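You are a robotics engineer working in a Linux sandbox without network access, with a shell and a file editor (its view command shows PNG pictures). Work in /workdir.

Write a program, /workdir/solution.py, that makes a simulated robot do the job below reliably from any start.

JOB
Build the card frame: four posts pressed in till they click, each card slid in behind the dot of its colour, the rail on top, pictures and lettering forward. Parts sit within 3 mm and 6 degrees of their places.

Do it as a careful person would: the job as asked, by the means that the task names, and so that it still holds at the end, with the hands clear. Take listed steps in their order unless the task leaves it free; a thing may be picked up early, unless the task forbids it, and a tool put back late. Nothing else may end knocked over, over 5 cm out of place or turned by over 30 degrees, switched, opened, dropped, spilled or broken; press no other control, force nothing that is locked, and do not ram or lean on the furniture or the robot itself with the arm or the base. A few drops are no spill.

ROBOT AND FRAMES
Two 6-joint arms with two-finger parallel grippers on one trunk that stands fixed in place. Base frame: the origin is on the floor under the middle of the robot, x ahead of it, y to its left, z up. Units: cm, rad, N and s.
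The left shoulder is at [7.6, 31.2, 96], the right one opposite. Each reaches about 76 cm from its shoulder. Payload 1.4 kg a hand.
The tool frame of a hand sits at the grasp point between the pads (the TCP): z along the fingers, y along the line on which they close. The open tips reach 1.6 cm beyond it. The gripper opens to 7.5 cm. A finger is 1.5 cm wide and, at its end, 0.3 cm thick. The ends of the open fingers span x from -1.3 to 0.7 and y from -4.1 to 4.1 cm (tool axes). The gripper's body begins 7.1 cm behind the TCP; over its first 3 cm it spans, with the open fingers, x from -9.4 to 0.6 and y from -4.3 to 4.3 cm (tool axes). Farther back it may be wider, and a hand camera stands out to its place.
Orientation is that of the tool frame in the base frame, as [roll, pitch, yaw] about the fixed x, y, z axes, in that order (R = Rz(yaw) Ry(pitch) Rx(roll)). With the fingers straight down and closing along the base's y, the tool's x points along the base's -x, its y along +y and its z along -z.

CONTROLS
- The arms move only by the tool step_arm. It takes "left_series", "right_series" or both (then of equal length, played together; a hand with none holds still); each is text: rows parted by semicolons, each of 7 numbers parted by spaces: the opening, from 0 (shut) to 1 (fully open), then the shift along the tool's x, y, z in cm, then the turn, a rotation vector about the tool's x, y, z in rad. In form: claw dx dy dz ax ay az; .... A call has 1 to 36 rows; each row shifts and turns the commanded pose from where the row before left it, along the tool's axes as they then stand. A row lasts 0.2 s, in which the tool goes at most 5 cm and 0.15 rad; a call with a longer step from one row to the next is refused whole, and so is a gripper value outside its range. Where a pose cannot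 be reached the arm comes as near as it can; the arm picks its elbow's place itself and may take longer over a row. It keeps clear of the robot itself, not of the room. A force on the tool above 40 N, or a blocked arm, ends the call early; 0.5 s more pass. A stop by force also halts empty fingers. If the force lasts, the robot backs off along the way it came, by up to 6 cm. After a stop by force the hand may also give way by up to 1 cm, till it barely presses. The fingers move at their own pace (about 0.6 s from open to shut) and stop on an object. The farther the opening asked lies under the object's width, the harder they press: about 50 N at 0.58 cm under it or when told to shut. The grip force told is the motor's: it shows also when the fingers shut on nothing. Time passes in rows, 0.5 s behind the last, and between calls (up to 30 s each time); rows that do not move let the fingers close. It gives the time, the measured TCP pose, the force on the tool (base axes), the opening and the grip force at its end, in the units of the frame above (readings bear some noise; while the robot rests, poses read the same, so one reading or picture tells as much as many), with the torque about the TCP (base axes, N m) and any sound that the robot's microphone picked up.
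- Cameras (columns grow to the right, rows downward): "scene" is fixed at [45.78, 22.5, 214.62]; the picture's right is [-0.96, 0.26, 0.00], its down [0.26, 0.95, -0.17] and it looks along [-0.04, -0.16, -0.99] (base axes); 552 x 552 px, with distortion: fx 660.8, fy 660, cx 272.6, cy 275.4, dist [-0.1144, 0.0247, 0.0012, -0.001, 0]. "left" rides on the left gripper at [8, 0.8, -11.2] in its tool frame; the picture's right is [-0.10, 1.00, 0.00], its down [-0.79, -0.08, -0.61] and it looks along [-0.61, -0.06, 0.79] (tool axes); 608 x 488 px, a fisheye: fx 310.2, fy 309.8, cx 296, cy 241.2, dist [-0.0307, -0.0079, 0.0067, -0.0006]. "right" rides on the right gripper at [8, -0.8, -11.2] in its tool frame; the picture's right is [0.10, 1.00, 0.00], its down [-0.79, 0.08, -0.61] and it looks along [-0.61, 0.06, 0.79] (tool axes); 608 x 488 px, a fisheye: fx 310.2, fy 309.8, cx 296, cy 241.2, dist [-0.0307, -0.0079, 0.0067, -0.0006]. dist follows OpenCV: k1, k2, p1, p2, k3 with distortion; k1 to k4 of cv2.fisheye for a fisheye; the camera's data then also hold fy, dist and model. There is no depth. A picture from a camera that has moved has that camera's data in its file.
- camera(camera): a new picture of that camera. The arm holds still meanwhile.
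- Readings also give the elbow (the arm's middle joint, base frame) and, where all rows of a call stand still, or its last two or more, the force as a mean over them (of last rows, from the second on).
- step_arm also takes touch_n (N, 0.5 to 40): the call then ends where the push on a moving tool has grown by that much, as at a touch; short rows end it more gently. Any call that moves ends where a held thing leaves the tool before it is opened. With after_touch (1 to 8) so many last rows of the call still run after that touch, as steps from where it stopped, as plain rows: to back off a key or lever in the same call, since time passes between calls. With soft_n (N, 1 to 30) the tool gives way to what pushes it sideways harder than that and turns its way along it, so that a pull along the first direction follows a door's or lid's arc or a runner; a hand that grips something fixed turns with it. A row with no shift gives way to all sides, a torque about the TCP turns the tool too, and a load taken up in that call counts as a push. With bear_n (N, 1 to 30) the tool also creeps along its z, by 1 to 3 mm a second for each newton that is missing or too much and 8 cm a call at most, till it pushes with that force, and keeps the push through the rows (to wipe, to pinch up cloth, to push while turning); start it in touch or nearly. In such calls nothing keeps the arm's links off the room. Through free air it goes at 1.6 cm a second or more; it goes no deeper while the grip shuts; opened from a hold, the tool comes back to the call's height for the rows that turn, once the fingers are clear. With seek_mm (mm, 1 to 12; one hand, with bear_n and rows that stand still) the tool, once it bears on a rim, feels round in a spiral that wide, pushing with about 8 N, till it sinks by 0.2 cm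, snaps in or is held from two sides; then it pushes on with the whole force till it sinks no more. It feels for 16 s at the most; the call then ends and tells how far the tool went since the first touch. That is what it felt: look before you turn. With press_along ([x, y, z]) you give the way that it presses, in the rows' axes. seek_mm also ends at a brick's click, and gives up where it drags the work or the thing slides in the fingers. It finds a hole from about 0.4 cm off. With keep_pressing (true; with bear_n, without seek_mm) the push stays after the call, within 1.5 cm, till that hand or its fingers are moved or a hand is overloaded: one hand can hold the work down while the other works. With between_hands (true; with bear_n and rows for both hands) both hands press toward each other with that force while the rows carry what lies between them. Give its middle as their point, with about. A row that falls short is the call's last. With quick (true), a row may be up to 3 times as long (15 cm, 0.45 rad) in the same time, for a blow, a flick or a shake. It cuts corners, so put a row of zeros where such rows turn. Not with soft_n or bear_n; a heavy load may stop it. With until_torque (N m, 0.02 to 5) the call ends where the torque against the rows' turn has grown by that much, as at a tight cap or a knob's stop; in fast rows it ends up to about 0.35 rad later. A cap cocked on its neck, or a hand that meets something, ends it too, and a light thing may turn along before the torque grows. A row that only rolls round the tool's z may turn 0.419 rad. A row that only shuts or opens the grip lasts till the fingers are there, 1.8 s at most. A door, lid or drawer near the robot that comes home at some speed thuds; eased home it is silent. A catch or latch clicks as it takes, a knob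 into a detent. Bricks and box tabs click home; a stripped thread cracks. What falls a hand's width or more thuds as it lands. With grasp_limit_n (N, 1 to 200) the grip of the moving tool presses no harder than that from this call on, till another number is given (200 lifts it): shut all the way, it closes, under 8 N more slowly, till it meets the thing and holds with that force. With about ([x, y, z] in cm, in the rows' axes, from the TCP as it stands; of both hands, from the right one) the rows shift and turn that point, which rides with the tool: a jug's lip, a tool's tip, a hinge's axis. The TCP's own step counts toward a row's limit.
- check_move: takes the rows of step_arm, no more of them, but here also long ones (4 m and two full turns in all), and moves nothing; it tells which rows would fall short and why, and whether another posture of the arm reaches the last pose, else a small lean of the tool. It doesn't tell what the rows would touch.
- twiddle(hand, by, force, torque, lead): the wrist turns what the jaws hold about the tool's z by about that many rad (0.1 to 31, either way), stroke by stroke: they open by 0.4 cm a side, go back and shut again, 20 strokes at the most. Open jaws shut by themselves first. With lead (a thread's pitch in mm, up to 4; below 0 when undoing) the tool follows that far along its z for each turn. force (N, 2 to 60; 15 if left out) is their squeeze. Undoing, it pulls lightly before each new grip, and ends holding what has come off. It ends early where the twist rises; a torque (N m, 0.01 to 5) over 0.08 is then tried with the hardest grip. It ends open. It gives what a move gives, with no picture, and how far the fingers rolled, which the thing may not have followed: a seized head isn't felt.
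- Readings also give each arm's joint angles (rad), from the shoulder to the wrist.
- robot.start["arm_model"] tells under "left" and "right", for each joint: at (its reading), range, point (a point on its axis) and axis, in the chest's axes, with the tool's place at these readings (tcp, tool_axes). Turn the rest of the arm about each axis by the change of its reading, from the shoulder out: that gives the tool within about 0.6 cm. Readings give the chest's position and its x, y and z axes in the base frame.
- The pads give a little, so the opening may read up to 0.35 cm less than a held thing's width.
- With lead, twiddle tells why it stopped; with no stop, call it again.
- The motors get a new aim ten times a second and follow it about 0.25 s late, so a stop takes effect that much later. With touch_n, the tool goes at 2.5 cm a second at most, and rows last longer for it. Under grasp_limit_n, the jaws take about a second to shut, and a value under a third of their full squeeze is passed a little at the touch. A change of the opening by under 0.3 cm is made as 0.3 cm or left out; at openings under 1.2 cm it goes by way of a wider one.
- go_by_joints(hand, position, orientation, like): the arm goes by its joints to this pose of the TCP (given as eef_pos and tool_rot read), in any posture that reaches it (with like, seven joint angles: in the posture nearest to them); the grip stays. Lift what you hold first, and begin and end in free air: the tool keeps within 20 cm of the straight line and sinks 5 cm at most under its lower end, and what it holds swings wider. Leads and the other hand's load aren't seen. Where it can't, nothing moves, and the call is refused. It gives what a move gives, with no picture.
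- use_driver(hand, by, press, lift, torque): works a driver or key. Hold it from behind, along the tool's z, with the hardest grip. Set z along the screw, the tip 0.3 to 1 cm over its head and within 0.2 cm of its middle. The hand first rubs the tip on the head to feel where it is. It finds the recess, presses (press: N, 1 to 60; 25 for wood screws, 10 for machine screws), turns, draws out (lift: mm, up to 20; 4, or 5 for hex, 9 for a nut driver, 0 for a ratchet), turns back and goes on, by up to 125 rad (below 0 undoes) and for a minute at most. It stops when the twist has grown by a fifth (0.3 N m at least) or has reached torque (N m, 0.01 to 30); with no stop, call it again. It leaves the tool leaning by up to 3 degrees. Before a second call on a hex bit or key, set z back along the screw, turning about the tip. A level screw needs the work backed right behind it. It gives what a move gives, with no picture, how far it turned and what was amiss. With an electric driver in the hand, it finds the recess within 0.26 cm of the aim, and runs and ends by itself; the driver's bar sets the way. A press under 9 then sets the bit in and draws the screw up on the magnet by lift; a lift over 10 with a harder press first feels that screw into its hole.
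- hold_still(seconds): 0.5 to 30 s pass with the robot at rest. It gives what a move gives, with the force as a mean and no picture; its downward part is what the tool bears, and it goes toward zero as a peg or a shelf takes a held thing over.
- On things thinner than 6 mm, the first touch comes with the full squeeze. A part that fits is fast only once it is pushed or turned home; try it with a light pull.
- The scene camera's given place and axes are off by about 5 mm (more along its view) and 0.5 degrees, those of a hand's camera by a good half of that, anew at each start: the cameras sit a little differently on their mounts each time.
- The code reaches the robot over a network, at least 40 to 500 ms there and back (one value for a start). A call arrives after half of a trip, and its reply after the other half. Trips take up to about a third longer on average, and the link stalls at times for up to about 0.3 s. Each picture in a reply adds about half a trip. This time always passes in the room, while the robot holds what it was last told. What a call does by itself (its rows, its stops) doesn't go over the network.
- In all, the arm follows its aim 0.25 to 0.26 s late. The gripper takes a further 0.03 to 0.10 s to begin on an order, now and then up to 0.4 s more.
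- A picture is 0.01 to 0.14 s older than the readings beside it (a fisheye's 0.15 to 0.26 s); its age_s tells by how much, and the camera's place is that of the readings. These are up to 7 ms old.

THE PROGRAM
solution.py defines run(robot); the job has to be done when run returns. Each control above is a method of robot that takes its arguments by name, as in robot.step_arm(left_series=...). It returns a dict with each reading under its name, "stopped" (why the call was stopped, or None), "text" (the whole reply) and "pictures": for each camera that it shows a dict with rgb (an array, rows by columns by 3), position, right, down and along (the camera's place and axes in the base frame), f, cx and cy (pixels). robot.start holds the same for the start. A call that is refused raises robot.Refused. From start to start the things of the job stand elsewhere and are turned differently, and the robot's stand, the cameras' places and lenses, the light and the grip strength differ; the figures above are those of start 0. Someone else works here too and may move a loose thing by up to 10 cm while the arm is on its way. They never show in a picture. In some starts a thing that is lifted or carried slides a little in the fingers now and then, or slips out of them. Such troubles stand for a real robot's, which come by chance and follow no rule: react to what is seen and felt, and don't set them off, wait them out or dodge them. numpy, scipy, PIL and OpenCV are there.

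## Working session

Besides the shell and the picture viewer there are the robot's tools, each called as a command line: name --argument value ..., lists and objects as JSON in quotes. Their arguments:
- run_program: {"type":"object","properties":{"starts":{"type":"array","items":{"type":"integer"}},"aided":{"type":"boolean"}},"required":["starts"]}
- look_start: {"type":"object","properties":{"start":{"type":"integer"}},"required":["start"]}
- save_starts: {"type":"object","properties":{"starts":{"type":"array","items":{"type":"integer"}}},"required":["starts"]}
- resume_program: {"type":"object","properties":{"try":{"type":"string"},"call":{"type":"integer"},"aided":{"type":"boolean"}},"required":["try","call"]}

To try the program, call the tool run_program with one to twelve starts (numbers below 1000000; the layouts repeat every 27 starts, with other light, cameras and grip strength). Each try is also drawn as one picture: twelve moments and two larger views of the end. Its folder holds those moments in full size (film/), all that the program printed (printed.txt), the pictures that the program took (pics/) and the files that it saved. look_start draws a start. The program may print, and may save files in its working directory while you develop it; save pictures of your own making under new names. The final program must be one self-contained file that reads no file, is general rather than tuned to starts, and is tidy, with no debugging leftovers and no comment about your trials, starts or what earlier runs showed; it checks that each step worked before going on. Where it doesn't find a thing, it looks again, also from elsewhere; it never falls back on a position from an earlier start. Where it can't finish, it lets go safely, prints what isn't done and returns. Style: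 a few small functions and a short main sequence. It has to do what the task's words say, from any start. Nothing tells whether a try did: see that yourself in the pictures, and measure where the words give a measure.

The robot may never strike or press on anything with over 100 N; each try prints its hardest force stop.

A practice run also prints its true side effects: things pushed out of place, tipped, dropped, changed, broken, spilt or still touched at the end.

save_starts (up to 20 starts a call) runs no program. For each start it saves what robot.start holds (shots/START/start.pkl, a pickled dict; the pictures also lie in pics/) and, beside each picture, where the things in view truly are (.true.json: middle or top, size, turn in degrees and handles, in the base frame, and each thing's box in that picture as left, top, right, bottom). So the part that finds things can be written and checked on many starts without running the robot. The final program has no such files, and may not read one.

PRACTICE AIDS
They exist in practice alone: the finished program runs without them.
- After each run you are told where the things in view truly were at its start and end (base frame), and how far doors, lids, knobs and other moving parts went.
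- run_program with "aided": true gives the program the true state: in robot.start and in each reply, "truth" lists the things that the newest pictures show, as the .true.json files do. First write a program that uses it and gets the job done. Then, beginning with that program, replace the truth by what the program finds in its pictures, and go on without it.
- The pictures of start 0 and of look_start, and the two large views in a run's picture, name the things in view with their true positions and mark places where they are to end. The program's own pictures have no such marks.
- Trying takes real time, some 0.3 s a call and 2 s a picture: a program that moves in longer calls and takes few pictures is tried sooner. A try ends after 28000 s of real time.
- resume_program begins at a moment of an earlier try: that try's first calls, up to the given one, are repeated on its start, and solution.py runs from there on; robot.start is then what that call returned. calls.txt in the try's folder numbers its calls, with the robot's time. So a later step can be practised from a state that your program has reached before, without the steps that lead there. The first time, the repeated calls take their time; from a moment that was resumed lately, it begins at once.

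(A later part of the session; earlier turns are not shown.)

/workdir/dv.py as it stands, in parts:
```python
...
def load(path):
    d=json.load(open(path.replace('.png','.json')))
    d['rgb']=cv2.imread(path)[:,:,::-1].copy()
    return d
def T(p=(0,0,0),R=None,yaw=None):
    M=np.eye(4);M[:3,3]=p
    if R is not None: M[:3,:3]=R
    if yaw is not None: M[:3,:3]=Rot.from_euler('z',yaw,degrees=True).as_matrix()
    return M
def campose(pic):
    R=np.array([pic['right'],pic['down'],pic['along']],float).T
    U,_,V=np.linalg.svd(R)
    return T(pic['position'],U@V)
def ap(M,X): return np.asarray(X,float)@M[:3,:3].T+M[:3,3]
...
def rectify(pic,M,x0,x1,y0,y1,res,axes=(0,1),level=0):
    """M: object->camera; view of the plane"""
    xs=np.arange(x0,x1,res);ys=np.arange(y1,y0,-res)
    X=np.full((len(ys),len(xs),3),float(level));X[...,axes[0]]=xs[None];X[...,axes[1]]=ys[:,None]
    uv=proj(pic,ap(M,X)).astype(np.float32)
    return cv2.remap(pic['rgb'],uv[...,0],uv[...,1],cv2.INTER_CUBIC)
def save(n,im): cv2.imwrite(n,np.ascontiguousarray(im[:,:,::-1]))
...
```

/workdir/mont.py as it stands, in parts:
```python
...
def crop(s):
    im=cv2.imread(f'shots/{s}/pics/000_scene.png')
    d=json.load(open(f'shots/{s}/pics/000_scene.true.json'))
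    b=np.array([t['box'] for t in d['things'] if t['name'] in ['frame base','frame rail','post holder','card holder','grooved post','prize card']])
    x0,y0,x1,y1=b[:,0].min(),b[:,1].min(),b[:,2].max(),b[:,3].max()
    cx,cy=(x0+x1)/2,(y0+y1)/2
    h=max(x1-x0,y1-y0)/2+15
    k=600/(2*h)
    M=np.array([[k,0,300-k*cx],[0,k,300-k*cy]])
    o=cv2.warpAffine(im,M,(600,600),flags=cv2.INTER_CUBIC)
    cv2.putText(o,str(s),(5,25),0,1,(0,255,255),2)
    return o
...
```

View /workdir/v/a.png

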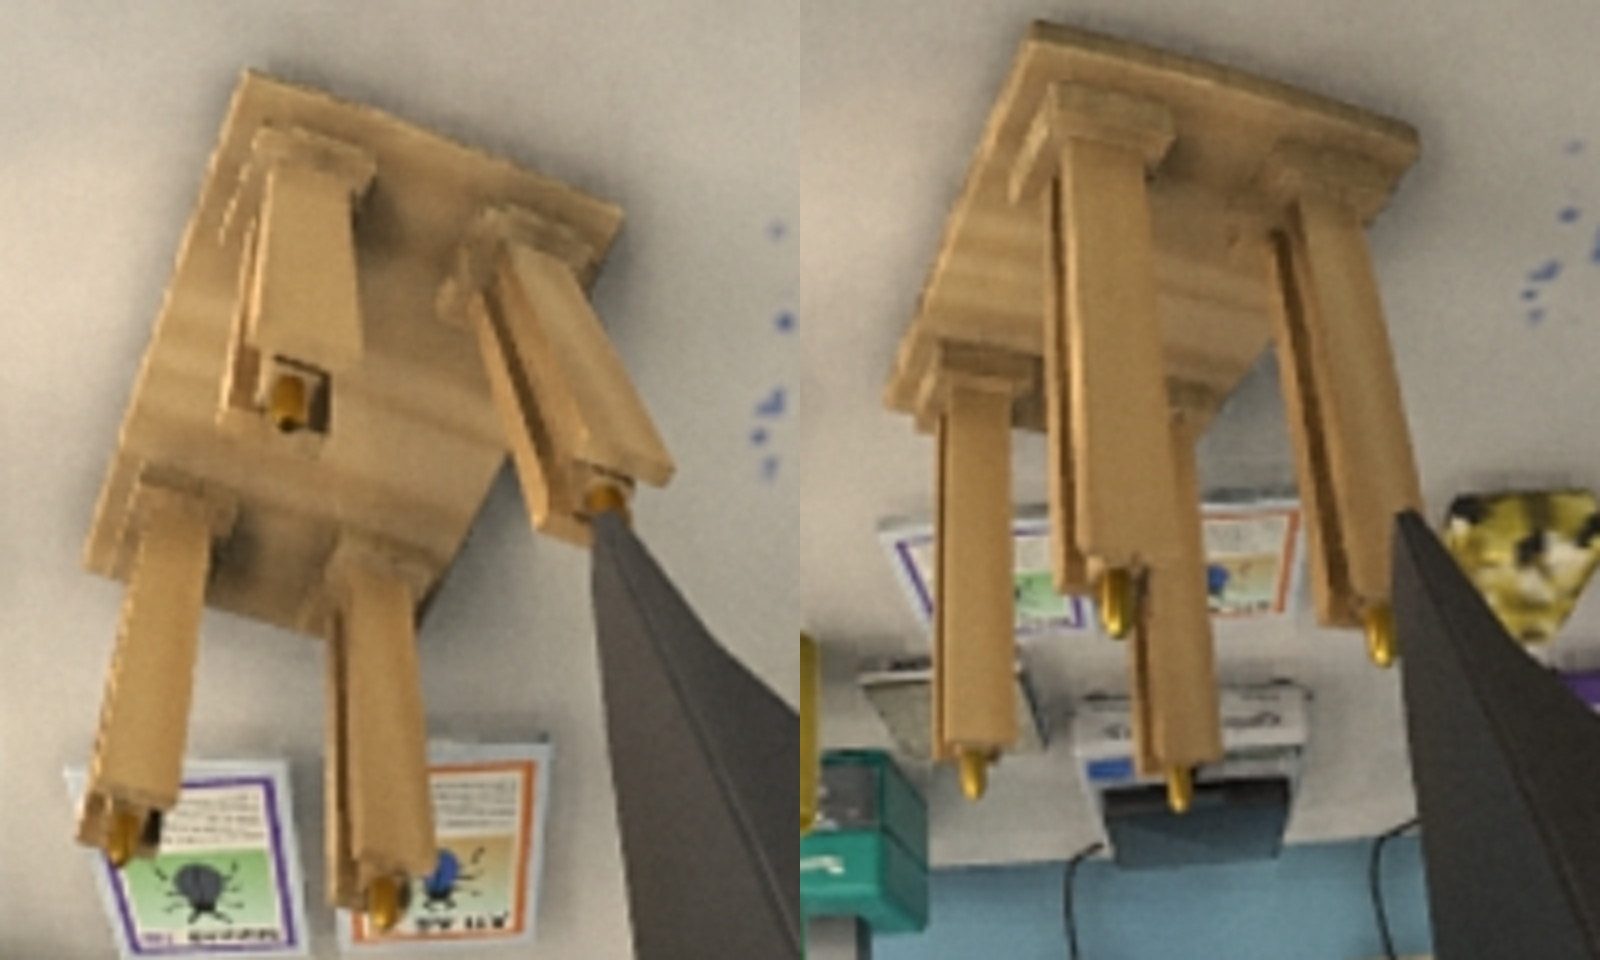

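View /workdir/v/b.png

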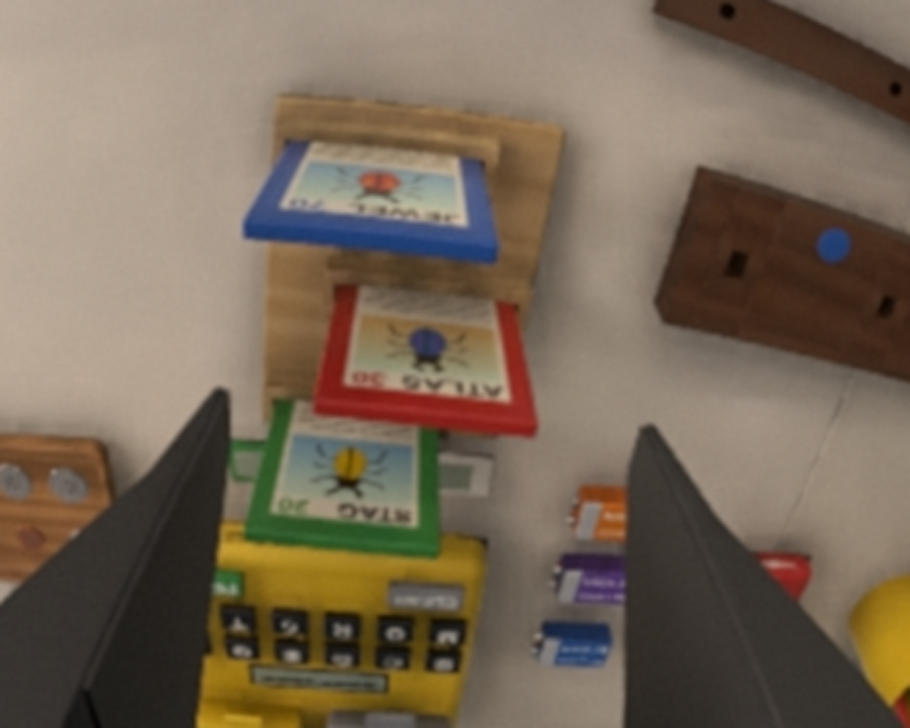

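```bash
cd /workdir; cat > t2.py <<'E'
from dv import *
for s in (0,5,21):
  st=pickle.load(open(f'shots/{s}/start.pkl','rb'))
  for h in ('left','right'):
    m=st['arm_model'][h]
    M=np.eye(4)
    print(s,h)
    for i in (0,1,3,4,5,6):
        a=np.array(m['axis'][i]);a/=np.linalg.norm(a);p=np.array(m['point'][i])
        print('  ',i,ap(M,p),M[:3,:3]@a,m['range'][i])
        R=Rot.from_rotvec(-a*(m['at'][i]-(np.pi/2 if i in(3,5) else 0)-(np.pi/2 if i==4 else 0))).as_matrix()
        M=M@T(p-R@p,R)
    print('  tcp',ap(M,m['tcp']),(M[:3,:3]@np.array(m['tool_axes']).T).T.ravel(), np.array(m['tcp'])+st['chest position']-st[h+'_eef_pos'])
E
python3 t2.py
```

```text
0 left
   0 [ 6.   30.   -4.09] [ 0.  0. -1.] [-2.58309, 3.01942]
   1 [ 8.001 30.002  0.   ] [0. 1. 0.] [-1.53589, 2.05949]
   3 [ 8.003 29.996 26.402] [0. 1. 0.] [0.03491, 3.05433]
   4 [32.5   29.997 32.403] [0. 1. 0.] [-1.53589, 1.53589]
   5 [36.456 30.001 24.999] [ 1. -0.  0.] [0.03491, 3.10669]
   6 [32.501 30.004 21.472] [0. 0. 1.] [-2.05949, 2.05949]
  tcp [28.103 30.     8.37 ] [-1.  0. -0. -0.  1. -0. -0. -0. -1.] [0.01 0.01 0.  ]
0 right
   0 [  6.   -30.    -4.09] [0. 0. 1.] [-2.58309, 3.01942]
   1 [  8.007 -29.996   0.   ] [0. 1. 0.] [-1.53589, 2.05949]
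   3 [  8.006 -29.998  26.396] [0. 1. 0.] [0.03491, 3.05433]
   4 [ 32.503 -30.004  32.394] [0. 1. 0.] [-1.53589, 1.53589]
   5 [ 36.455 -30.003  24.995] [-1.  0. -0.] [0.03491, 3.10669]
   6 [ 32.501 -29.995  21.463] [-0.  0. -1.] [-2.05949, 2.05949]
  tcp [ 28.107 -29.995   8.363] [-1. -0.  0. -0.  1.  0. -0.  0. -1.] [-0.01  0.   -0.  ]
5 left
   0 [ 6.   30.   -4.09] [ 0.  0. -1.] [-2.58309, 3.01942]
   1 [ 7.997 30.002  0.   ] [0. 1. 0.] [-1.53589, 2.05949]
   3 [ 8.001 29.999 26.403] [0. 1. 0.] [0.03491, 3.05433]
   4 [32.501 30.    32.405] [ 0.  1. -0.] [-1.53589, 1.53589]
   5 [36.452 30.    24.999] [ 1. -0. -0.] [0.03491, 3.10669]
   6 [32.496 30.004 21.474] [-0. -0.  1.] [-2.05949, 2.05949]
  tcp [28.1   30.003  8.375] [-1.  0. -0.  0.  1.  0.  0.  0. -1.] [-0.01  0.02  0.  ]
5 right
   0 [  6.   -30.    -4.09] [0. 0. 1.] [-2.58309, 3.01942]
   1 [  8.003 -29.994   0.   ] [0. 1. 0.] [-1.53589, 2.05949]
   3 [  7.996 -29.997  26.404] [ 0.  1. -0.] [0.03491, 3.05433]
   4 [ 32.499 -30.     32.402] [ 0.  1. -0.] [-1.53589, 1.53589]
   5 [ 36.448 -30.004  24.999] [-1.  0. -0.] [0.03491, 3.10669]
   6 [ 32.499 -30.     21.472] [ 0.  0. -1.] [-2.05949, 2.05949]
  tcp [ 28.104 -30.005   8.37 ] [-1.  0.  0.  0.  1.  0.  0.  0. -1.] [-0.02  0.01  0.  ]
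21 left
   0 [ 6.   30.   -4.09] [ 0.  0. -1.] [-2.58309, 3.01942]
   1 [ 8.003 29.997  0.   ] [-0.  1.  0.] [-1.53589, 2.05949]
   3 [ 8.001 30.003 26.401] [-0.  1. -0.] [0.03491, 3.05433]
   4 [32.504 30.001 32.401] [-0.  1. -0.] [-1.53589, 1.53589]
   5 [36.451 29.995 25.005] [ 1.  0. -0.] [0.03491, 3.10669]
   6 [32.501 30.005 21.471] [-0.  0.  1.] [-2.05949, 2.05949]
  tcp [28.1   29.996  8.374] [-1. -0. -0. -0.  1. -0.  0. -0. -1.] [0.   0.02 0.02]
21 right
   0 [  6.   -30.    -4.09] [0. 0. 1.] [-2.58309, 3.01942]
   1 [  8.004 -29.999   0.   ] [-0.  1.  0.] [-1.53589, 2.05949]
   3 [  7.999 -29.997  26.397] [-0.  1.  0.] [0.03491, 3.05433]
   4 [ 32.496 -29.995  32.397] [-0.  1.  0.] [-1.53589, 1.53589]
   5 [ 36.452 -30.     24.996] [-1. -0.  0.] [0.03491, 3.10669]
   6 [ 32.499 -30.     21.467] [-0.  0. -1.] [-2.05949, 2.05949]
  tcp [ 28.098 -30.002   8.364] [-1. -0.  0.  0.  1.  0. -0.  0. -1.] [0.01 0.01 0.01]
```

```bash
cd /workdir; cat >> dv.py <<'E'

DOWN=np.diag([-1.,1,-1])
def Rz(a): return Rot.from_euler('z',a,degrees=True).as_matrix()
def Ry(a): return Rot.from_euler('y',a,degrees=True).as_matrix()
def Rx(a): return Rot.from_euler('x',a,degrees=True).as_matrix()
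def ik(h,M):
    """returns az, shoulder, elbow, pitch, roll, spin (deg), dist"""
    R=M[:3,:3];V=M[:3,3]-4.4*R[:,0]-16.63*R[:,2]-[6,30 if h=='left' else -30,96]
    az=np.degrees(np.arctan2(V[1],V[0]))
    th,ph,ps=Rot.from_matrix(Rz(-az)@R@DOWN).as_euler('YXZ',degrees=True)
    r=np.hypot(V[0],V[1])-2+7.4*np.sin(np.radians(th));z=V[2]+7.4*np.cos(np.radians(th))
    d=np.hypot(r,z);a,b=26.4,np.hypot(24.5,6)
    c=np.clip((a*a+d*d-b*b)/(2*a*d),-1,1);q2=np.degrees(np.arctan2(r,z)-np.arccos(c))
    c=np.clip((d*d-a*a-b*b)/(2*a*b),-1,1);q3=np.degrees(np.arccos(c)+np.arctan2(6,24.5))-90
    return np.array([az,q2,q3,th-q2-q3,ph,ps,d])
def margin(h,M):
    az,q2,q3,q4,q5,q6,d=ik(h,M)
    return min(118-abs(q6),88-abs(q5),q4+178,-2-q4,85-q3,(51.6-d)*3,q2+88,118-q2)
def truth(s):
    Tt={};seen=set()
    for c in ['scene','left','right']:
        d=json.load(open(f'shots/{s}/pics/000_{c}.true.json'))
        for t in d['things']:
            k=(t['name'],tuple(t['centre']))
            if k in seen: continue
            seen.add(k);Tt.setdefault(t['name'],[]).append(t)
    return Tt
E
cat > t3.py <<'E'
from dv import *
st=pickle.load(open('shots/0/start.pkl','rb'))
for h in ('left','right'):
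    print(ik(h,T(st[h+'_eef_pos'],Rot.from_euler('xyz',st[h+'_tool_rot']).as_matrix())),np.degrees(st[h+'_joint angles']))
def best(h,poses,yaws,offs=(0,)):
    for a in sorted(range(-80,81,5),key=abs):
        for y in yaws:
          for o in offs:
            G=T((o,0,0),Rz(y)@DOWN@Ry(a))
            if min(margin(h,P@G) for P in poses)>3: return '%4d/%-3d'%(y,a)
    return '   --   '
for s in range(27):
    t=truth(s);b=t['frame base'][0];yaw=b['yaw']; yaw=yaw if yaw<0 else yaw-180
    B=T([*b['centre'][:2],75],yaw=yaw)
    out='%2d %s %4d'%(s,b['centre'][:2],b['yaw'])
    out+=' |post L '+''.join(best('left',[B@T((x,0,z)) for z in (10,14)],(0,90,180,270)) for x in (-12.6,-4.2,4.2,12.6))
    out+=' |card R '+''.join(best('right',[B@T((x,0,z)) for z in (11,23)],(0,180)) for x in (-8.4,0,8.4))
    out+=' |L '+''.join(best('left',[B@T((x,0,z)) for z in (11,23)],(0,180)) for x in (-8.4,0))
    out+=' |rail '+''.join(best(h,[B@T((0,0,z)) for z in (13,17)],(0,180)) for h in ('left','right'))
    print(out)
E
python3 t3.py
```

```text
[ 35.372   4.766  -0.7    -4.674   0.664 -35.169  40.814] [-35.409   4.813   0.     89.324  85.313  90.699 -35.18 ]
[ 31.443  16.009  -2.038 -14.728   0.586 -31.181  41.18 ] [31.398 15.986  0.    87.892 75.287 89.381 31.112]
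 0 [52.6, -1.5]   96 |post L  180/0    90/-25   0/-45   0/-60 |card R  180/-65   0/45    0/50  |L  180/20    0/-50 |rail    0/-40   0/30 
 1 [44.0, 6.1]  -95 |post L    0/0     0/0     0/0     0/-20 |card R  180/-50 180/-35 180/-20 |L  180/0   180/5   |rail    0/0   180/-25
 2 [46.5, 6.4]  -87 |post L    0/0     0/0     0/-10   0/-30 |card R  180/-55 180/-45   0/15  |L  180/5   180/15  |rail    0/-5  180/-35
 3 [50.0, 7.1]  -95 |post L    0/0   180/0   180/0    90/-30 |card R  180/-65 180/-50 180/-35 |L  180/30  180/25  |rail  180/5   180/-40
 4 [46.3, -3.1]  -91 |post L    0/0     0/-15   0/-30   0/-45 |card R  180/-40 180/-25   0/5   |L  180/10    0/-40 |rail    0/-25 180/-15
 5 [52.2, -3.5]  -98 |post L   90/-20  90/-25  90/-40  90/-55 |card R  180/-55 180/-40   0/15  |L  180/55  180/50  |rail  180/40  180/-30
 6 [52.5, -2.4]  -93 |post L  180/5   180/20   90/-40  90/-60 |card R  180/-60   0/30    0/20  |L  180/35  180/40  |rail  180/30    0/25 
 7 [41.9, -14.2]  -81 |post L   90/0   270/15    0/-40   0/-60 |card R    0/0     0/0     0/0   |L    0/-25   0/-40 |rail    0/-35   0/0  
 8 [45.5, 1.0]  -92 |post L    0/0     0/0     0/-20   0/-35 |card R  180/-45 180/-30   0/10  |L  180/5   180/25  |rail    0/-15 180/-20
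 9 [56.4, -2.5]  -85 |post L  180/10   90/-35  90/-50   0/-75 |card R  180/-75   0/70    --    |L  180/35    0/-65 |rail    0/-55   0/55 
10 [47.6, 8.6]  -92 |post L    0/0     0/0   180/5    90/-25 |card R  180/-60 180/-50 180/-35 |L  180/10  180/10  |rail  180/0   180/-40
11 [49.0, -14.8]  -93 |post L   90/-25  90/-40   0/-65   --    |card R    0/15    0/10    0/10  |L    0/-55   0/-65 |rail    0/-60   0/0  
12 [50.8, 0.5]   96 |post L    0/0    90/-15   0/-35   0/-50 |card R  180/-60   0/35    0/35  |L  180/15    0/-40 |rail    0/-30   0/20 
13 [47.6, -8.4]  -91 |post L  180/5    90/-25   0/-45   0/-60 |card R  180/-35   0/10    0/5   |L  180/35    0/-50 |rail    0/-40   0/0  
14 [52.5, 1.1] -103 |post L   90/-20  90/-20  90/-30  90/-40 |card R  180/-60 180/-45 180/-30 |L    --    180/75  |rail  180/55  180/-35
15 [52.7, -3.9]  -80 |post L    0/-15   0/-30   0/-45   0/-65 |card R    0/55    0/60    --    |L    0/-35   0/-50 |rail    0/-40   0/35 
16 [51.9, 2.5]  104 |post L    0/0     0/-15   0/-35   0/-50 |card R  180/-75   0/70    --    |L    0/-25   0/-40 |rail    0/-30   0/55 
17 [49.3, -9.8]  -90 |post L   90/-15  90/-30   0/-50   0/-70 |card R    0/20    0/15    0/15  |L    0/-45   0/-55 |rail    0/-50   0/0  
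18 [44.9, 0.8]  -96 |post L    0/0     0/0    90/-15   0/-35 |card R  180/-45 180/-25 180/-15 |L  180/10  180/15  |rail  180/5   180/-15
19 [51.3, -4.3]  -91 |post L  180/0   180/20   90/-40   0/-65 |card R  180/-55   0/25    0/20  |L  180/25    0/-55 |rail    0/-45   0/10 
20 [47.3, -8.9]   73 |post L   90/-20  90/-25  90/-35  90/-50 |card R  180/-35 180/-15 180/-5  |L  180/65  180/55  |rail  180/40  180/-5 
21 [40.9, -13.8]  -94 |post L    0/-5    0/-25   0/-40   0/-60 |card R  180/-10   0/0     0/0   |L    0/-30   0/-45 |rail    0/-35   0/0  
22 [49.0, -2.7]  -92 |post L  180/0   180/10   90/-35   0/-55 |card R  180/-50   0/30    0/10  |L  180/20    0/-45 |rail    0/-35 180/-25
23 [58.9, 1.7] -102 |post L   90/-30  90/-35  90/-40  90/-50 |card R  180/-75 180/-65 180/-55 |L    --      --    |rail    --    180/-55
24 [42.9, -13.5] -102 |post L  180/0    90/-25  90/-45   0/-65 |card R  180/-15 180/-5    0/0   |L  180/25    0/-55 |rail    0/-45 180/0  
25 [52.3, -1.4]  104 |post L    0/-5    0/-25   0/-40   0/-60 |card R    0/60    --      --    |L    0/-30   0/-45 |rail    0/-35   0/60 
26 [53.3, -9.5]  -75 |post L    0/-20   0/-40   0/-55   0/-80 |card R    0/75    --      --    |L    0/-40   0/-55 |rail    0/-50   --   
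```

```bash
cd /workdir; cat > t4.py <<'E'
from dv import *
ims=[]
for s in range(27):
    pic=load(f'shots/{s}/pics/000_scene.png')
    M=np.linalg.inv(campose(pic))@T((0,0,75),yaw=-90)
    im=rectify(pic,M,-55,55,15,80,0.18)
    for x in range(20,80,10): 
        cv2.line(im,(0,int((80-x)/.18)),(12,int((80-x)/.18)),(255,0,0),2);cv2.putText(im,str(x),(14,int((80-x)/.18)+4),0,.4,(255,0,0))
    for y in (-30,0,30): cv2.line(im,(int((55-y)/.18),350),(int((55-y)/.18),362),(255,0,0),2)
    cv2.putText(im,str(s),(570,25),0,.9,(255,255,0),2)
    ims.append(im)
ims+= [ims[0]*0]*3
for j in (0,15):
    save(f'v/r{j}.png',np.vstack([np.hstack(ims[i:i+3]) for i in range(j,j+15,3)]))
E
python3 t4.py
```

```text
(no output)
```

View /workdir/v/r0.png

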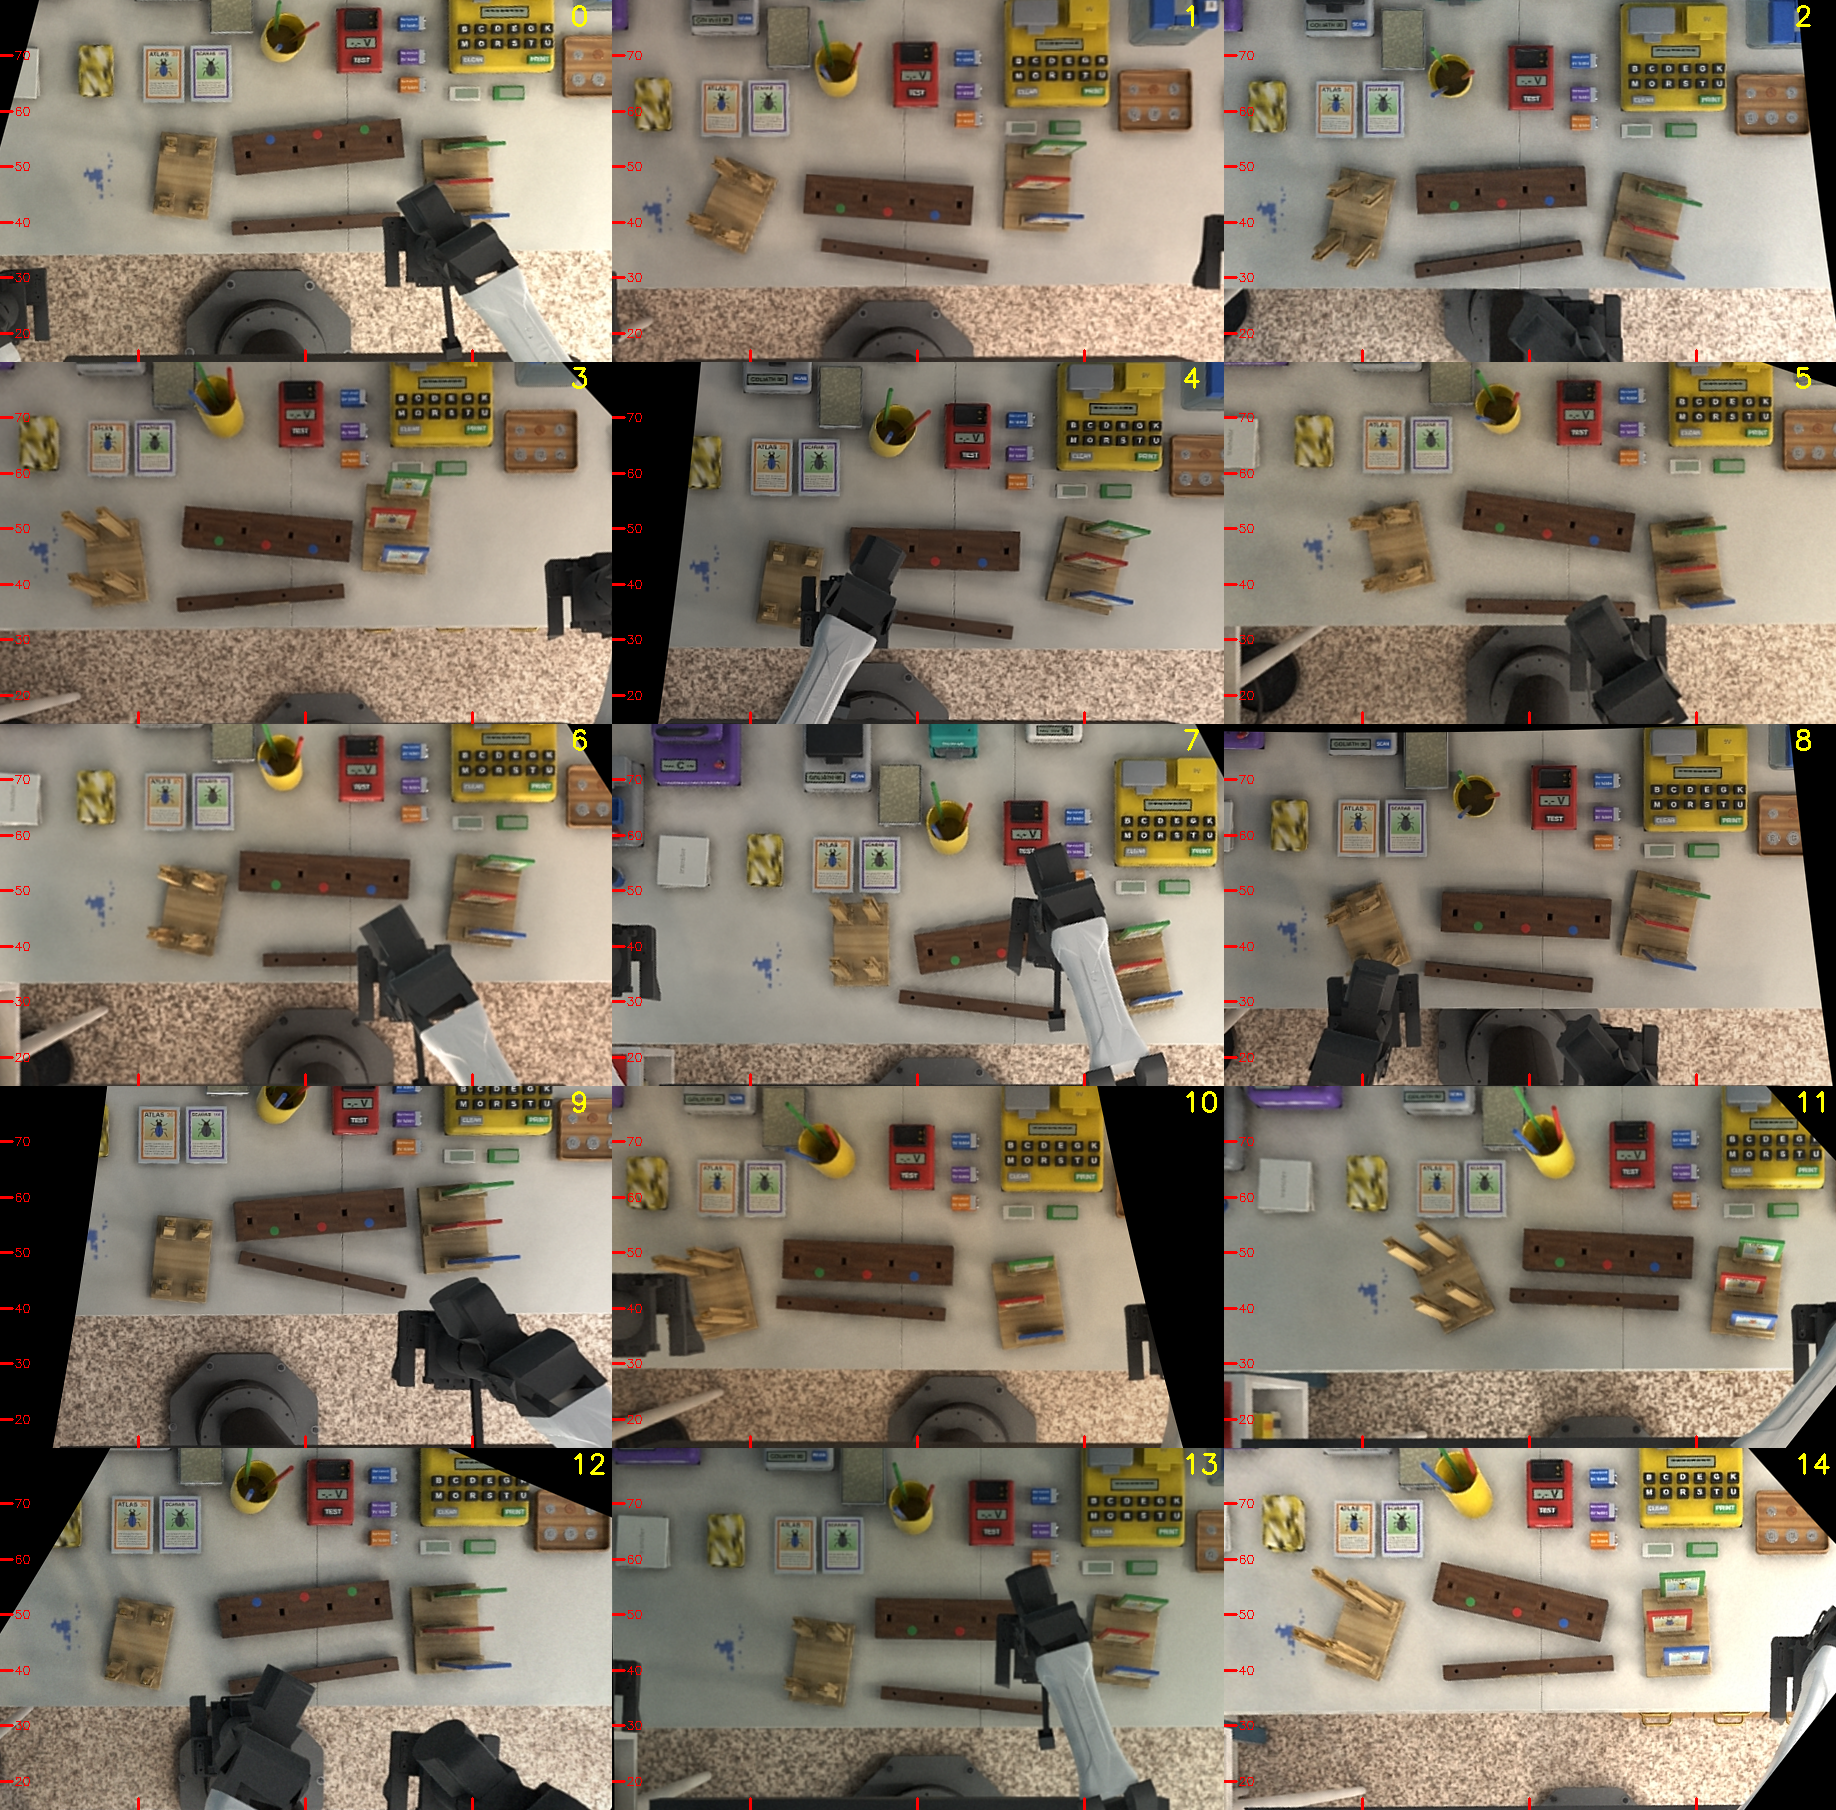

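View /workdir/v/r15.png

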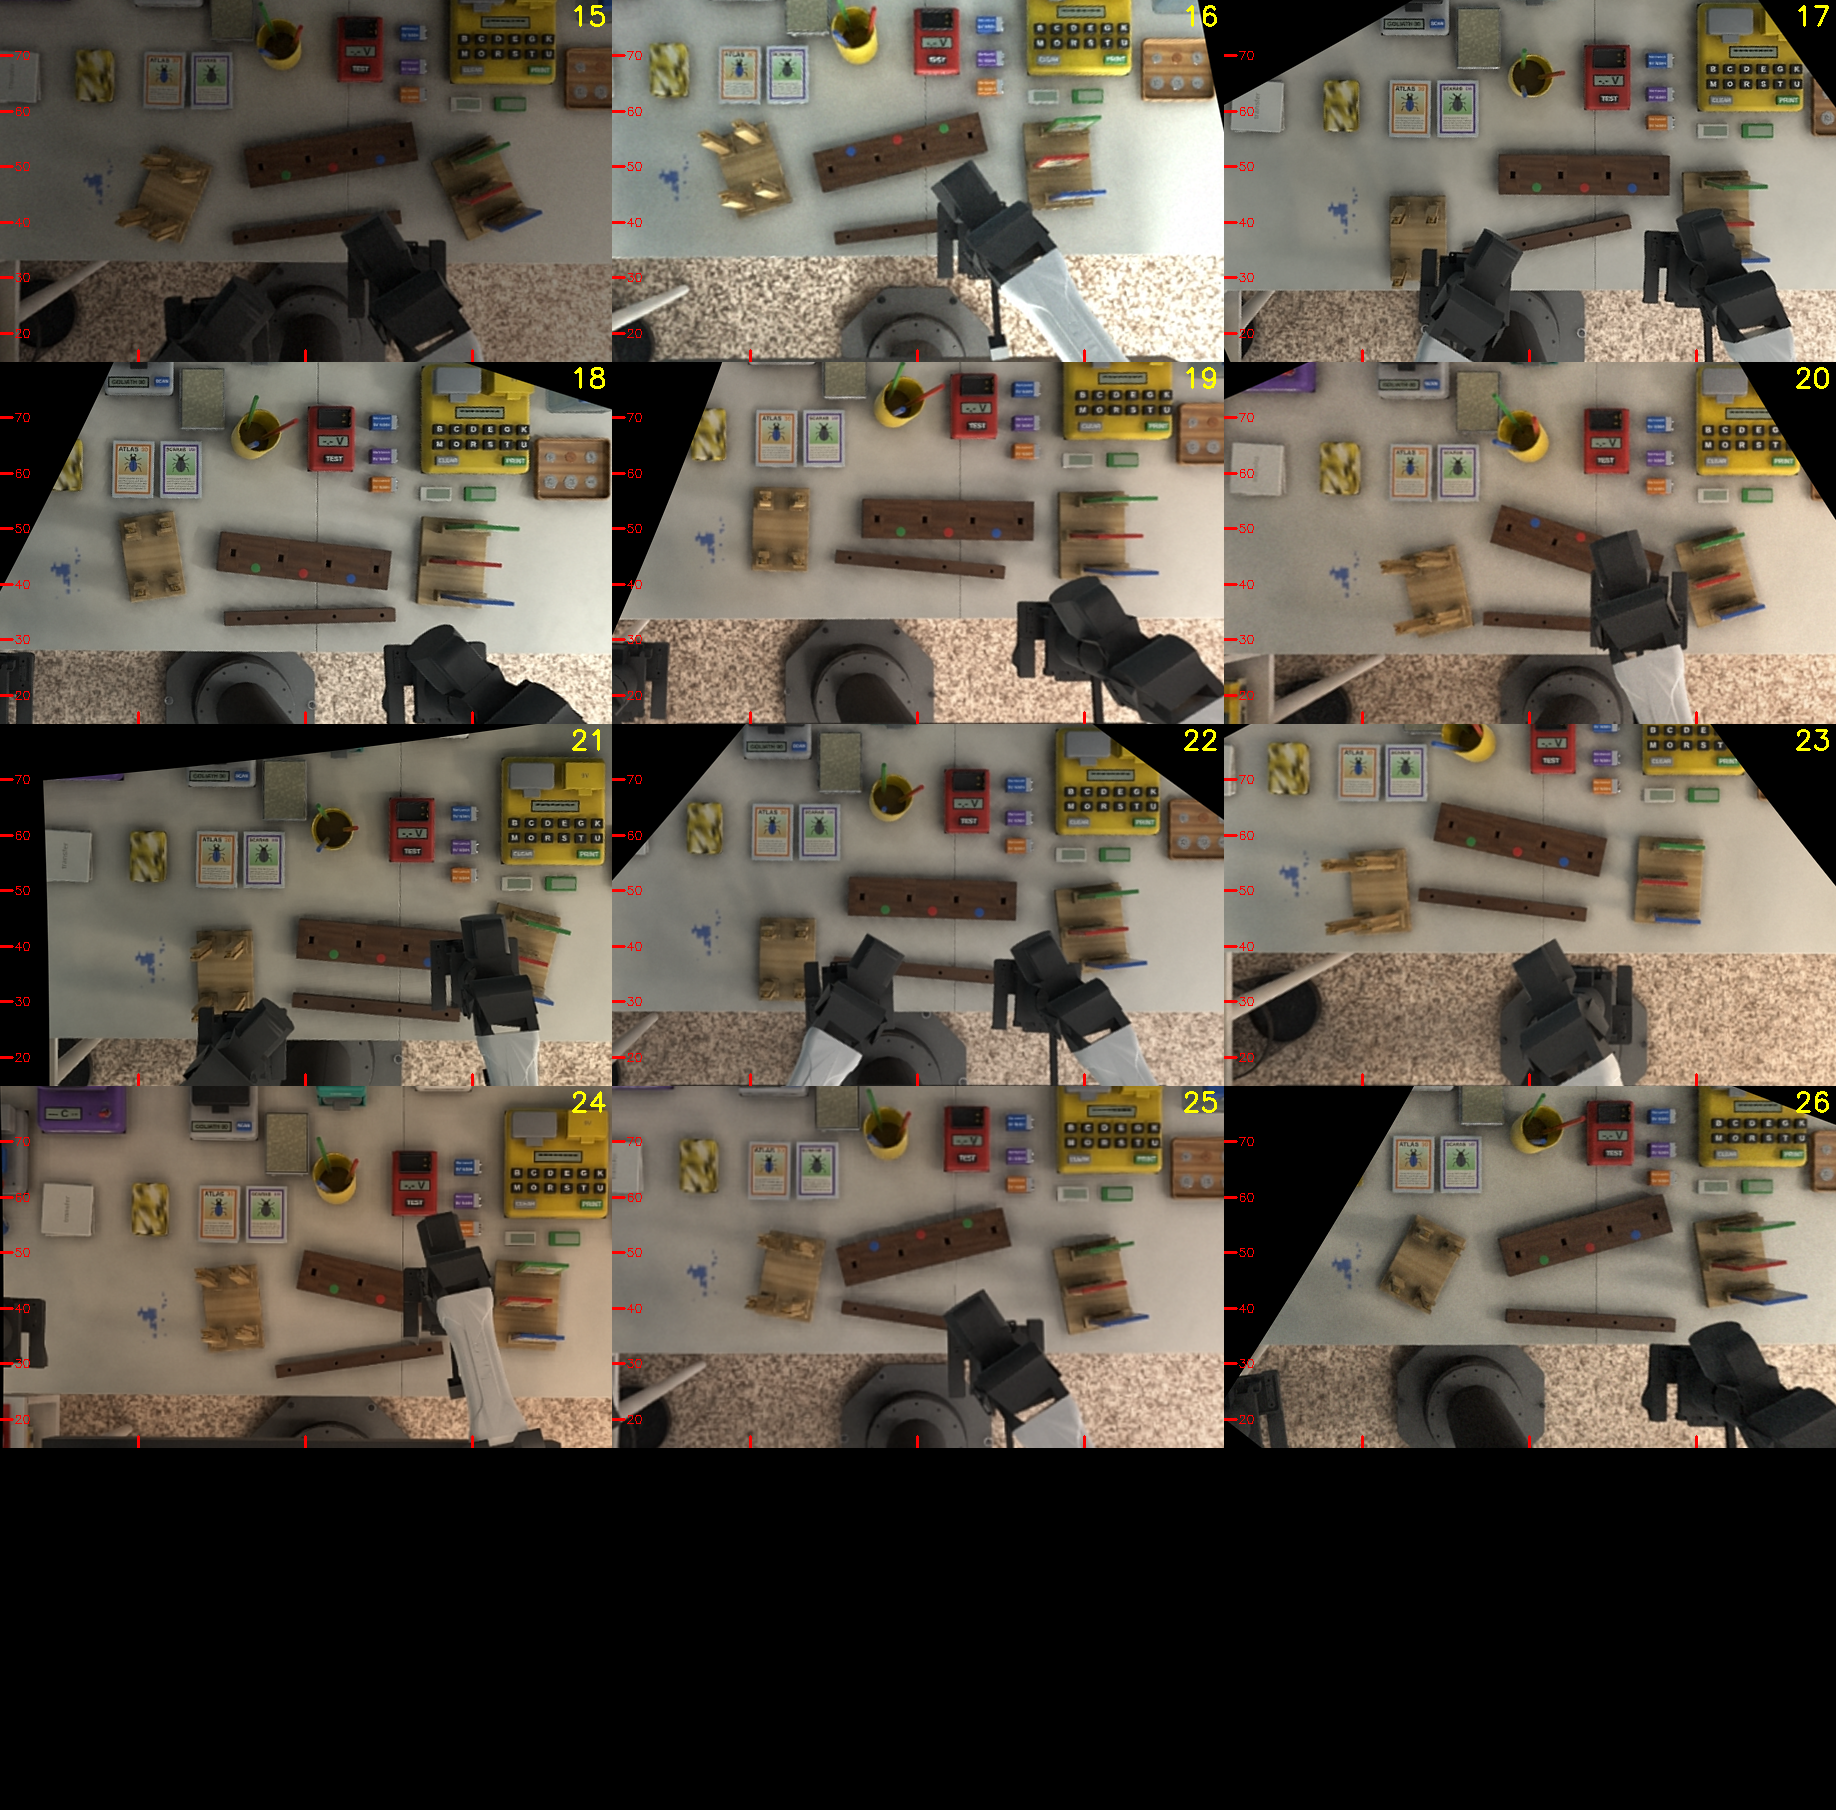

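```bash
cd /workdir; cat >> dv.py <<'E'
def vmargin(h,M):
    R=M[...,:3,:3];V=M[...,:3,3]-4.4*R[...,0]-16.63*R[...,2]-[6,30 if h=='left' else -30,96]
    az=np.arctan2(V[...,1],V[...,0]);c,s=np.cos(az),np.sin(az)
    u=-R[...,2];x=-R[...,0];y=R[...,1]
    ur,ul=c*u[...,0]+s*u[...,1],-s*u[...,0]+c*u[...,1]
    th=np.arctan2(ur,u[...,2]);ph=np.arcsin(np.clip(-ul,-1,1))
    ps=np.arctan2(-s*x[...,0]+c*x[...,1],-s*y[...,0]+c*y[...,1])
    r=np.hypot(V[...,0],V[...,1])-2+7.4*np.sin(th);z=V[...,2]+7.4*np.cos(th)
    d=np.hypot(r,z);a,b=26.4,np.hypot(24.5,6)
    q2=np.arctan2(r,z)-np.arccos(np.clip((a*a+d*d-b*b)/(2*a*d),-1,1))
    q3=np.arccos(np.clip((d*d-a*a-b*b)/(2*a*b),-1,1))+np.arctan2(6,24.5)-np.pi/2
    D=np.degrees;q4=D(th-q2-q3)
    return np.min([118-abs(D(ps)),88-abs(D(ph)),q4+178,-2-q4,85-D(q3),(51.6-d)*3,D(q2)+88,118-D(q2)],0)
EDGE=[34.5,28.5,28,32,28.5,32.5,33.5,22.5,29,38.7,29,29,33.5,29.5,32.5,33,34,28,28,33.7,27.5,23,28,38.7,24,32,33.5]
E
cat > t5.py <<'E'
from dv import *
A=np.array(sorted(range(-80,81,5),key=abs))
def best(h,poses,yaws):
    G=np.array([T((0,0,0),Rz(y)@DOWN@Ry(a)) for a in A for y in yaws])
    m=vmargin(h,np.array(poses)[:,None]@G[None]).min(0)
    i=np.nonzero(m>4.5)[0]
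    return (abs(A[i[0]//len(yaws)]),yaws[i[0]%len(yaws)],A[i[0]//len(yaws)]) if len(i) else (99,0,99)
def rect(c,yaw,sz,pad=0): return ((c[0],c[1]),(sz[0]+2*pad,sz[1]+2*pad),yaw)
for mode in ('budget','free'):
  print(mode)
  for s in range(27):
    t=truth(s);b=t['frame base'][0];yaw=b['yaw']; yaw=yaw if yaw<0 else yaw-180
    pc=np.mean([p['centre'] for p in t['grooved post']],0)
    obs=[rect(pc,t['grooved post'][0]['yaw'],(10,15))]+[rect(t[n][0]['centre'],t[n][0]['yaw'],t[n][0]['size']) for n in (('card holder','frame rail') if mode=='budget' else ('card holder',))]
    res=[]
    r=4 if mode=='budget' else 20;st=1 if mode=='budget' else 2
    for dx in range(-r,1,st):
      for dy in range(-r,r+1,st):
        if np.hypot(dx,dy)>r+.2: continue
        for da in range(-25,26,5) if mode=='budget' else range(-60,26,10):
            c=np.array(b['centre'][:2])+[dx,dy];R=rect(c,yaw+da,(30,7),.5)
            P=cv2.boxPoints(R)
            if (dx,dy,da)!=(0,0,0) and (P[:,0].min()<EDGE[s] or P[:,0].max()>EDGE[s]+28 or any(cv2.rotatedRectangleIntersection(R,o)[0] for o in obs)): continue
            B=T([*c,75],yaw=yaw+da)
            cs=[best('right',[B@T((x+1.5,0,z)) for z in (11,22.5)],(0,180)) for x in (-8.4,0,8.4)]
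            res.append((max(c[0] for c in cs),abs(dx)+abs(dy)+abs(da)/5,dx,dy,da,cs))
    r=min(res);B=T([b['centre'][0]+r[2],b['centre'][1]+r[3],75],yaw=yaw+r[4])
    print(s,b['centre'][:2],b['yaw'],r[2:5],' '.join('%d/%d'%c[1:] for c in r[5]),'| posts',' '.join('%d/%d'%best('left',[B@T((x,0,z)) for z in (10,13)],(0,90,180,270))[1:] for x in (-12.6,-4.2,4.2,12.6)))
E
time python3 t5.py
```

```text
budget
0 [52.6, -1.5] 96.0 (-3, -2, 0) 0/35 0/25 0/30 | posts 0/-5 90/-20 0/-40 0/-55
1 [44.0, 6.1] -95.0 (-2, -3, -10) 180/-35 180/-20 180/-5 | posts 0/0 0/0 0/0 0/-20
2 [46.5, 6.4] -87.0 (-4, -1, 15) 0/30 0/25 0/25 | posts 0/0 0/0 0/-5 270/20
3 [50.0, 7.1] -95.0 (-2, 0, 0) 180/-55 180/-45 180/-30 | posts 0/0 0/0 180/0 90/-25
4 [46.3, -3.1] -91.0 (-1, -1, 10) 0/15 0/15 0/10 | posts 0/0 0/-10 0/-30 0/-50
5 [52.2, -3.5] -98.0 (-4, -1, 15) 0/25 0/20 0/25 | posts 0/0 0/-20 0/-40 0/-55
6 [52.5, -2.4] -93.0 (-4, 0, 10) 0/30 0/20 0/25 | posts 0/0 0/-15 0/-35 0/-50
7 [41.9, -14.2] -81.0 (0, 0, 0) 0/0 0/0 0/0 | posts 90/0 0/-25 0/-40 0/-60
8 [45.5, 1.0] -92.0 (-1, -2, 15) 0/20 0/15 0/20 | posts 0/0 90/0 0/-25 0/-40
9 [56.4, -2.5] -85.0 (-4, 0, -20) 180/-50 180/-40 180/-20 | posts 90/-25 90/-25 90/-35 90/-45
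10 [47.6, 8.6] -92.0 (-2, -2, 0) 180/-50 180/-40 180/-25 | posts 0/0 0/0 0/-10 0/-25
11 [49.0, -14.8] -93.0 (-3, -2, 0) 0/5 0/0 0/0 | posts 90/-25 90/-40 0/-60 0/99
12 [50.8, 0.5] 96.0 (-4, 0, 5) 0/30 0/25 0/30 | posts 0/0 0/-5 0/-25 0/-45
13 [47.6, -8.4] -91.0 (-2, -1, 5) 0/10 0/5 0/5 | posts 0/-5 0/-25 0/-40 0/-60
14 [52.5, 1.1] -103.0 (-2, -3, 20) 0/40 0/35 0/40 | posts 0/-5 90/-20 0/-40 0/-55
15 [52.7, -3.9] -80.0 (-4, -1, -5) 0/25 0/20 0/20 | posts 0/-5 90/-20 0/-40 0/-55
16 [51.9, 2.5] 104.0 (-2, -3, -5) 0/40 0/35 0/50 | posts 0/0 90/-15 0/-35 0/-50
17 [49.3, -9.8] -90.0 (-3, -1, 5) 0/10 0/10 0/10 | posts 0/-10 0/-30 0/-45 0/-65
18 [44.9, 0.8] -96.0 (-1, -1, 20) 0/20 0/15 0/20 | posts 0/0 0/0 0/-20 0/-40
19 [51.3, -4.3] -91.0 (0, 0, 5) 0/40 0/30 0/35 | posts 180/10 90/-25 0/-45 0/-65
20 [47.3, -8.9] 73.0 (-4, -1, 25) 0/5 0/0 0/0 | posts 0/0 0/-20 0/-35 0/-55
21 [40.9, -13.8] -94.0 (0, 0, 10) 0/0 0/0 0/0 | posts 0/0 0/-20 0/-40 0/-60
22 [49.0, -2.7] -92.0 (-3, -1, 10) 0/20 0/15 0/15 | posts 0/0 0/-15 0/-30 0/-50
23 [58.9, 1.7] -102.0 (-4, 0, -5) 180/-60 180/-50 180/-35 | posts 90/-25 90/-30 90/-30 90/-40
24 [42.9, -13.5] -102.0 (0, -1, 15) 0/0 0/0 0/0 | posts 0/-10 0/-30 0/-45 0/-65
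25 [52.3, -1.4] 104.0 (-2, -3, -10) 0/35 0/25 0/30 | posts 0/-10 90/-25 0/-45 0/-60
26 [53.3, -9.5] -75.0 (-4, 0, -15) 0/20 0/15 0/15 | posts 90/-15 90/-30 0/-50 0/-70
free
0 [52.6, -1.5] 96.0 (-12, 0, 0) 180/-25 0/10 0/0 | posts 0/0 0/0 0/-15 0/-35
1 [44.0, 6.1] -95.0 (-10, -14, 0) 180/-5 180/0 0/0 | posts 0/0 0/0 0/-15 0/-35
2 [46.5, 6.4] -87.0 (-8, -4, 20) 0/15 0/10 0/10 | posts 0/0 0/0 90/0 0/-25
3 [50.0, 7.1] -95.0 (-12, -16, 0) 180/-10 180/0 0/0 | posts 0/0 0/-5 0/-25 0/-45
4 [46.3, -3.1] -91.0 (-8, -4, 20) 0/0 0/0 0/0 | posts 0/0 0/0 0/-20 0/-40
5 [52.2, -3.5] -98.0 (-10, -2, 20) 0/10 0/5 0/0 | posts 0/0 0/-5 270/15 0/-45
6 [52.5, -2.4] -93.0 (-14, -6, 0) 180/-10 180/0 0/0 | posts 0/0 0/-5 0/-25 0/-45
7 [41.9, -14.2] -81.0 (0, 0, 0) 0/0 0/0 0/0 | posts 90/0 0/-25 0/-40 0/-60
8 [45.5, 1.0] -92.0 (-4, 0, 20) 0/20 0/15 0/15 | posts 0/0 0/0 270/10 0/-30
9 [56.4, -2.5] -85.0 (-8, -2, 0) 0/30 0/20 0/20 | posts 0/0 0/-20 0/-40 0/-55
10 [47.6, 8.6] -92.0 (-6, -6, 20) 0/20 0/15 0/20 | posts 0/0 0/0 0/-10 0/-30
11 [49.0, -14.8] -93.0 (-6, 0, 10) 0/0 0/0 0/0 | posts 0/-10 0/-30 0/-45 0/-65
12 [50.8, 0.5] 96.0 (-8, 0, 10) 0/20 0/15 0/20 | posts 0/0 0/0 0/-15 0/-35
13 [47.6, -8.4] -91.0 (-8, 0, 20) 0/0 0/0 0/0 | posts 0/0 90/0 0/-25 0/-45
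14 [52.5, 1.1] -103.0 (-14, -6, 10) 180/-15 180/-5 0/0 | posts 0/0 0/0 0/-15 0/-35
15 [52.7, -3.9] -80.0 (-10, -2, 0) 0/10 0/5 0/0 | posts 0/0 0/-10 0/-30 0/-45
16 [51.9, 2.5] 104.0 (-10, -6, 0) 0/10 0/5 0/5 | posts 0/0 0/0 270/15 0/-40
17 [49.3, -9.8] -90.0 (-8, -2, 10) 0/0 0/0 0/0 | posts 0/0 0/-20 0/-35 0/-55
18 [44.9, 0.8] -96.0 (-4, -4, 20) 0/10 0/5 0/0 | posts 0/0 0/0 270/10 0/-40
19 [51.3, -4.3] -91.0 (-8, -2, 10) 0/10 0/5 0/0 | posts 0/0 0/-10 0/-30 0/-50
20 [47.3, -8.9] 73.0 (-14, -2, 20) 180/0 0/0 0/0 | posts 0/0 0/0 270/10 0/-40
21 [40.9, -13.8] -94.0 (0, 0, 10) 0/0 0/0 0/0 | posts 0/0 0/-20 0/-40 0/-60
22 [49.0, -2.7] -92.0 (-12, -4, 20) 0/0 0/0 0/0 | posts 0/0 0/0 270/10 0/-40
23 [58.9, 1.7] -102.0 (-12, -4, 20) 0/30 0/20 0/20 | posts 0/0 0/-10 0/-30 0/-50
24 [42.9, -13.5] -102.0 (-2, 0, 20) 0/0 0/0 0/0 | posts 0/0 0/-20 0/-40 0/-60
25 [52.3, -1.4] 104.0 (-12, -8, 0) 0/0 0/0 0/0 | posts 0/0 270/5 0/-30 0/-50
26 [53.3, -9.5] -75.0 (-12, -4, -10) 0/0 0/0 0/0 | posts 0/0 0/-20 0/-40 0/-60
real	0m40.594s
user	0m40.449s
sys	0m0.107s
```

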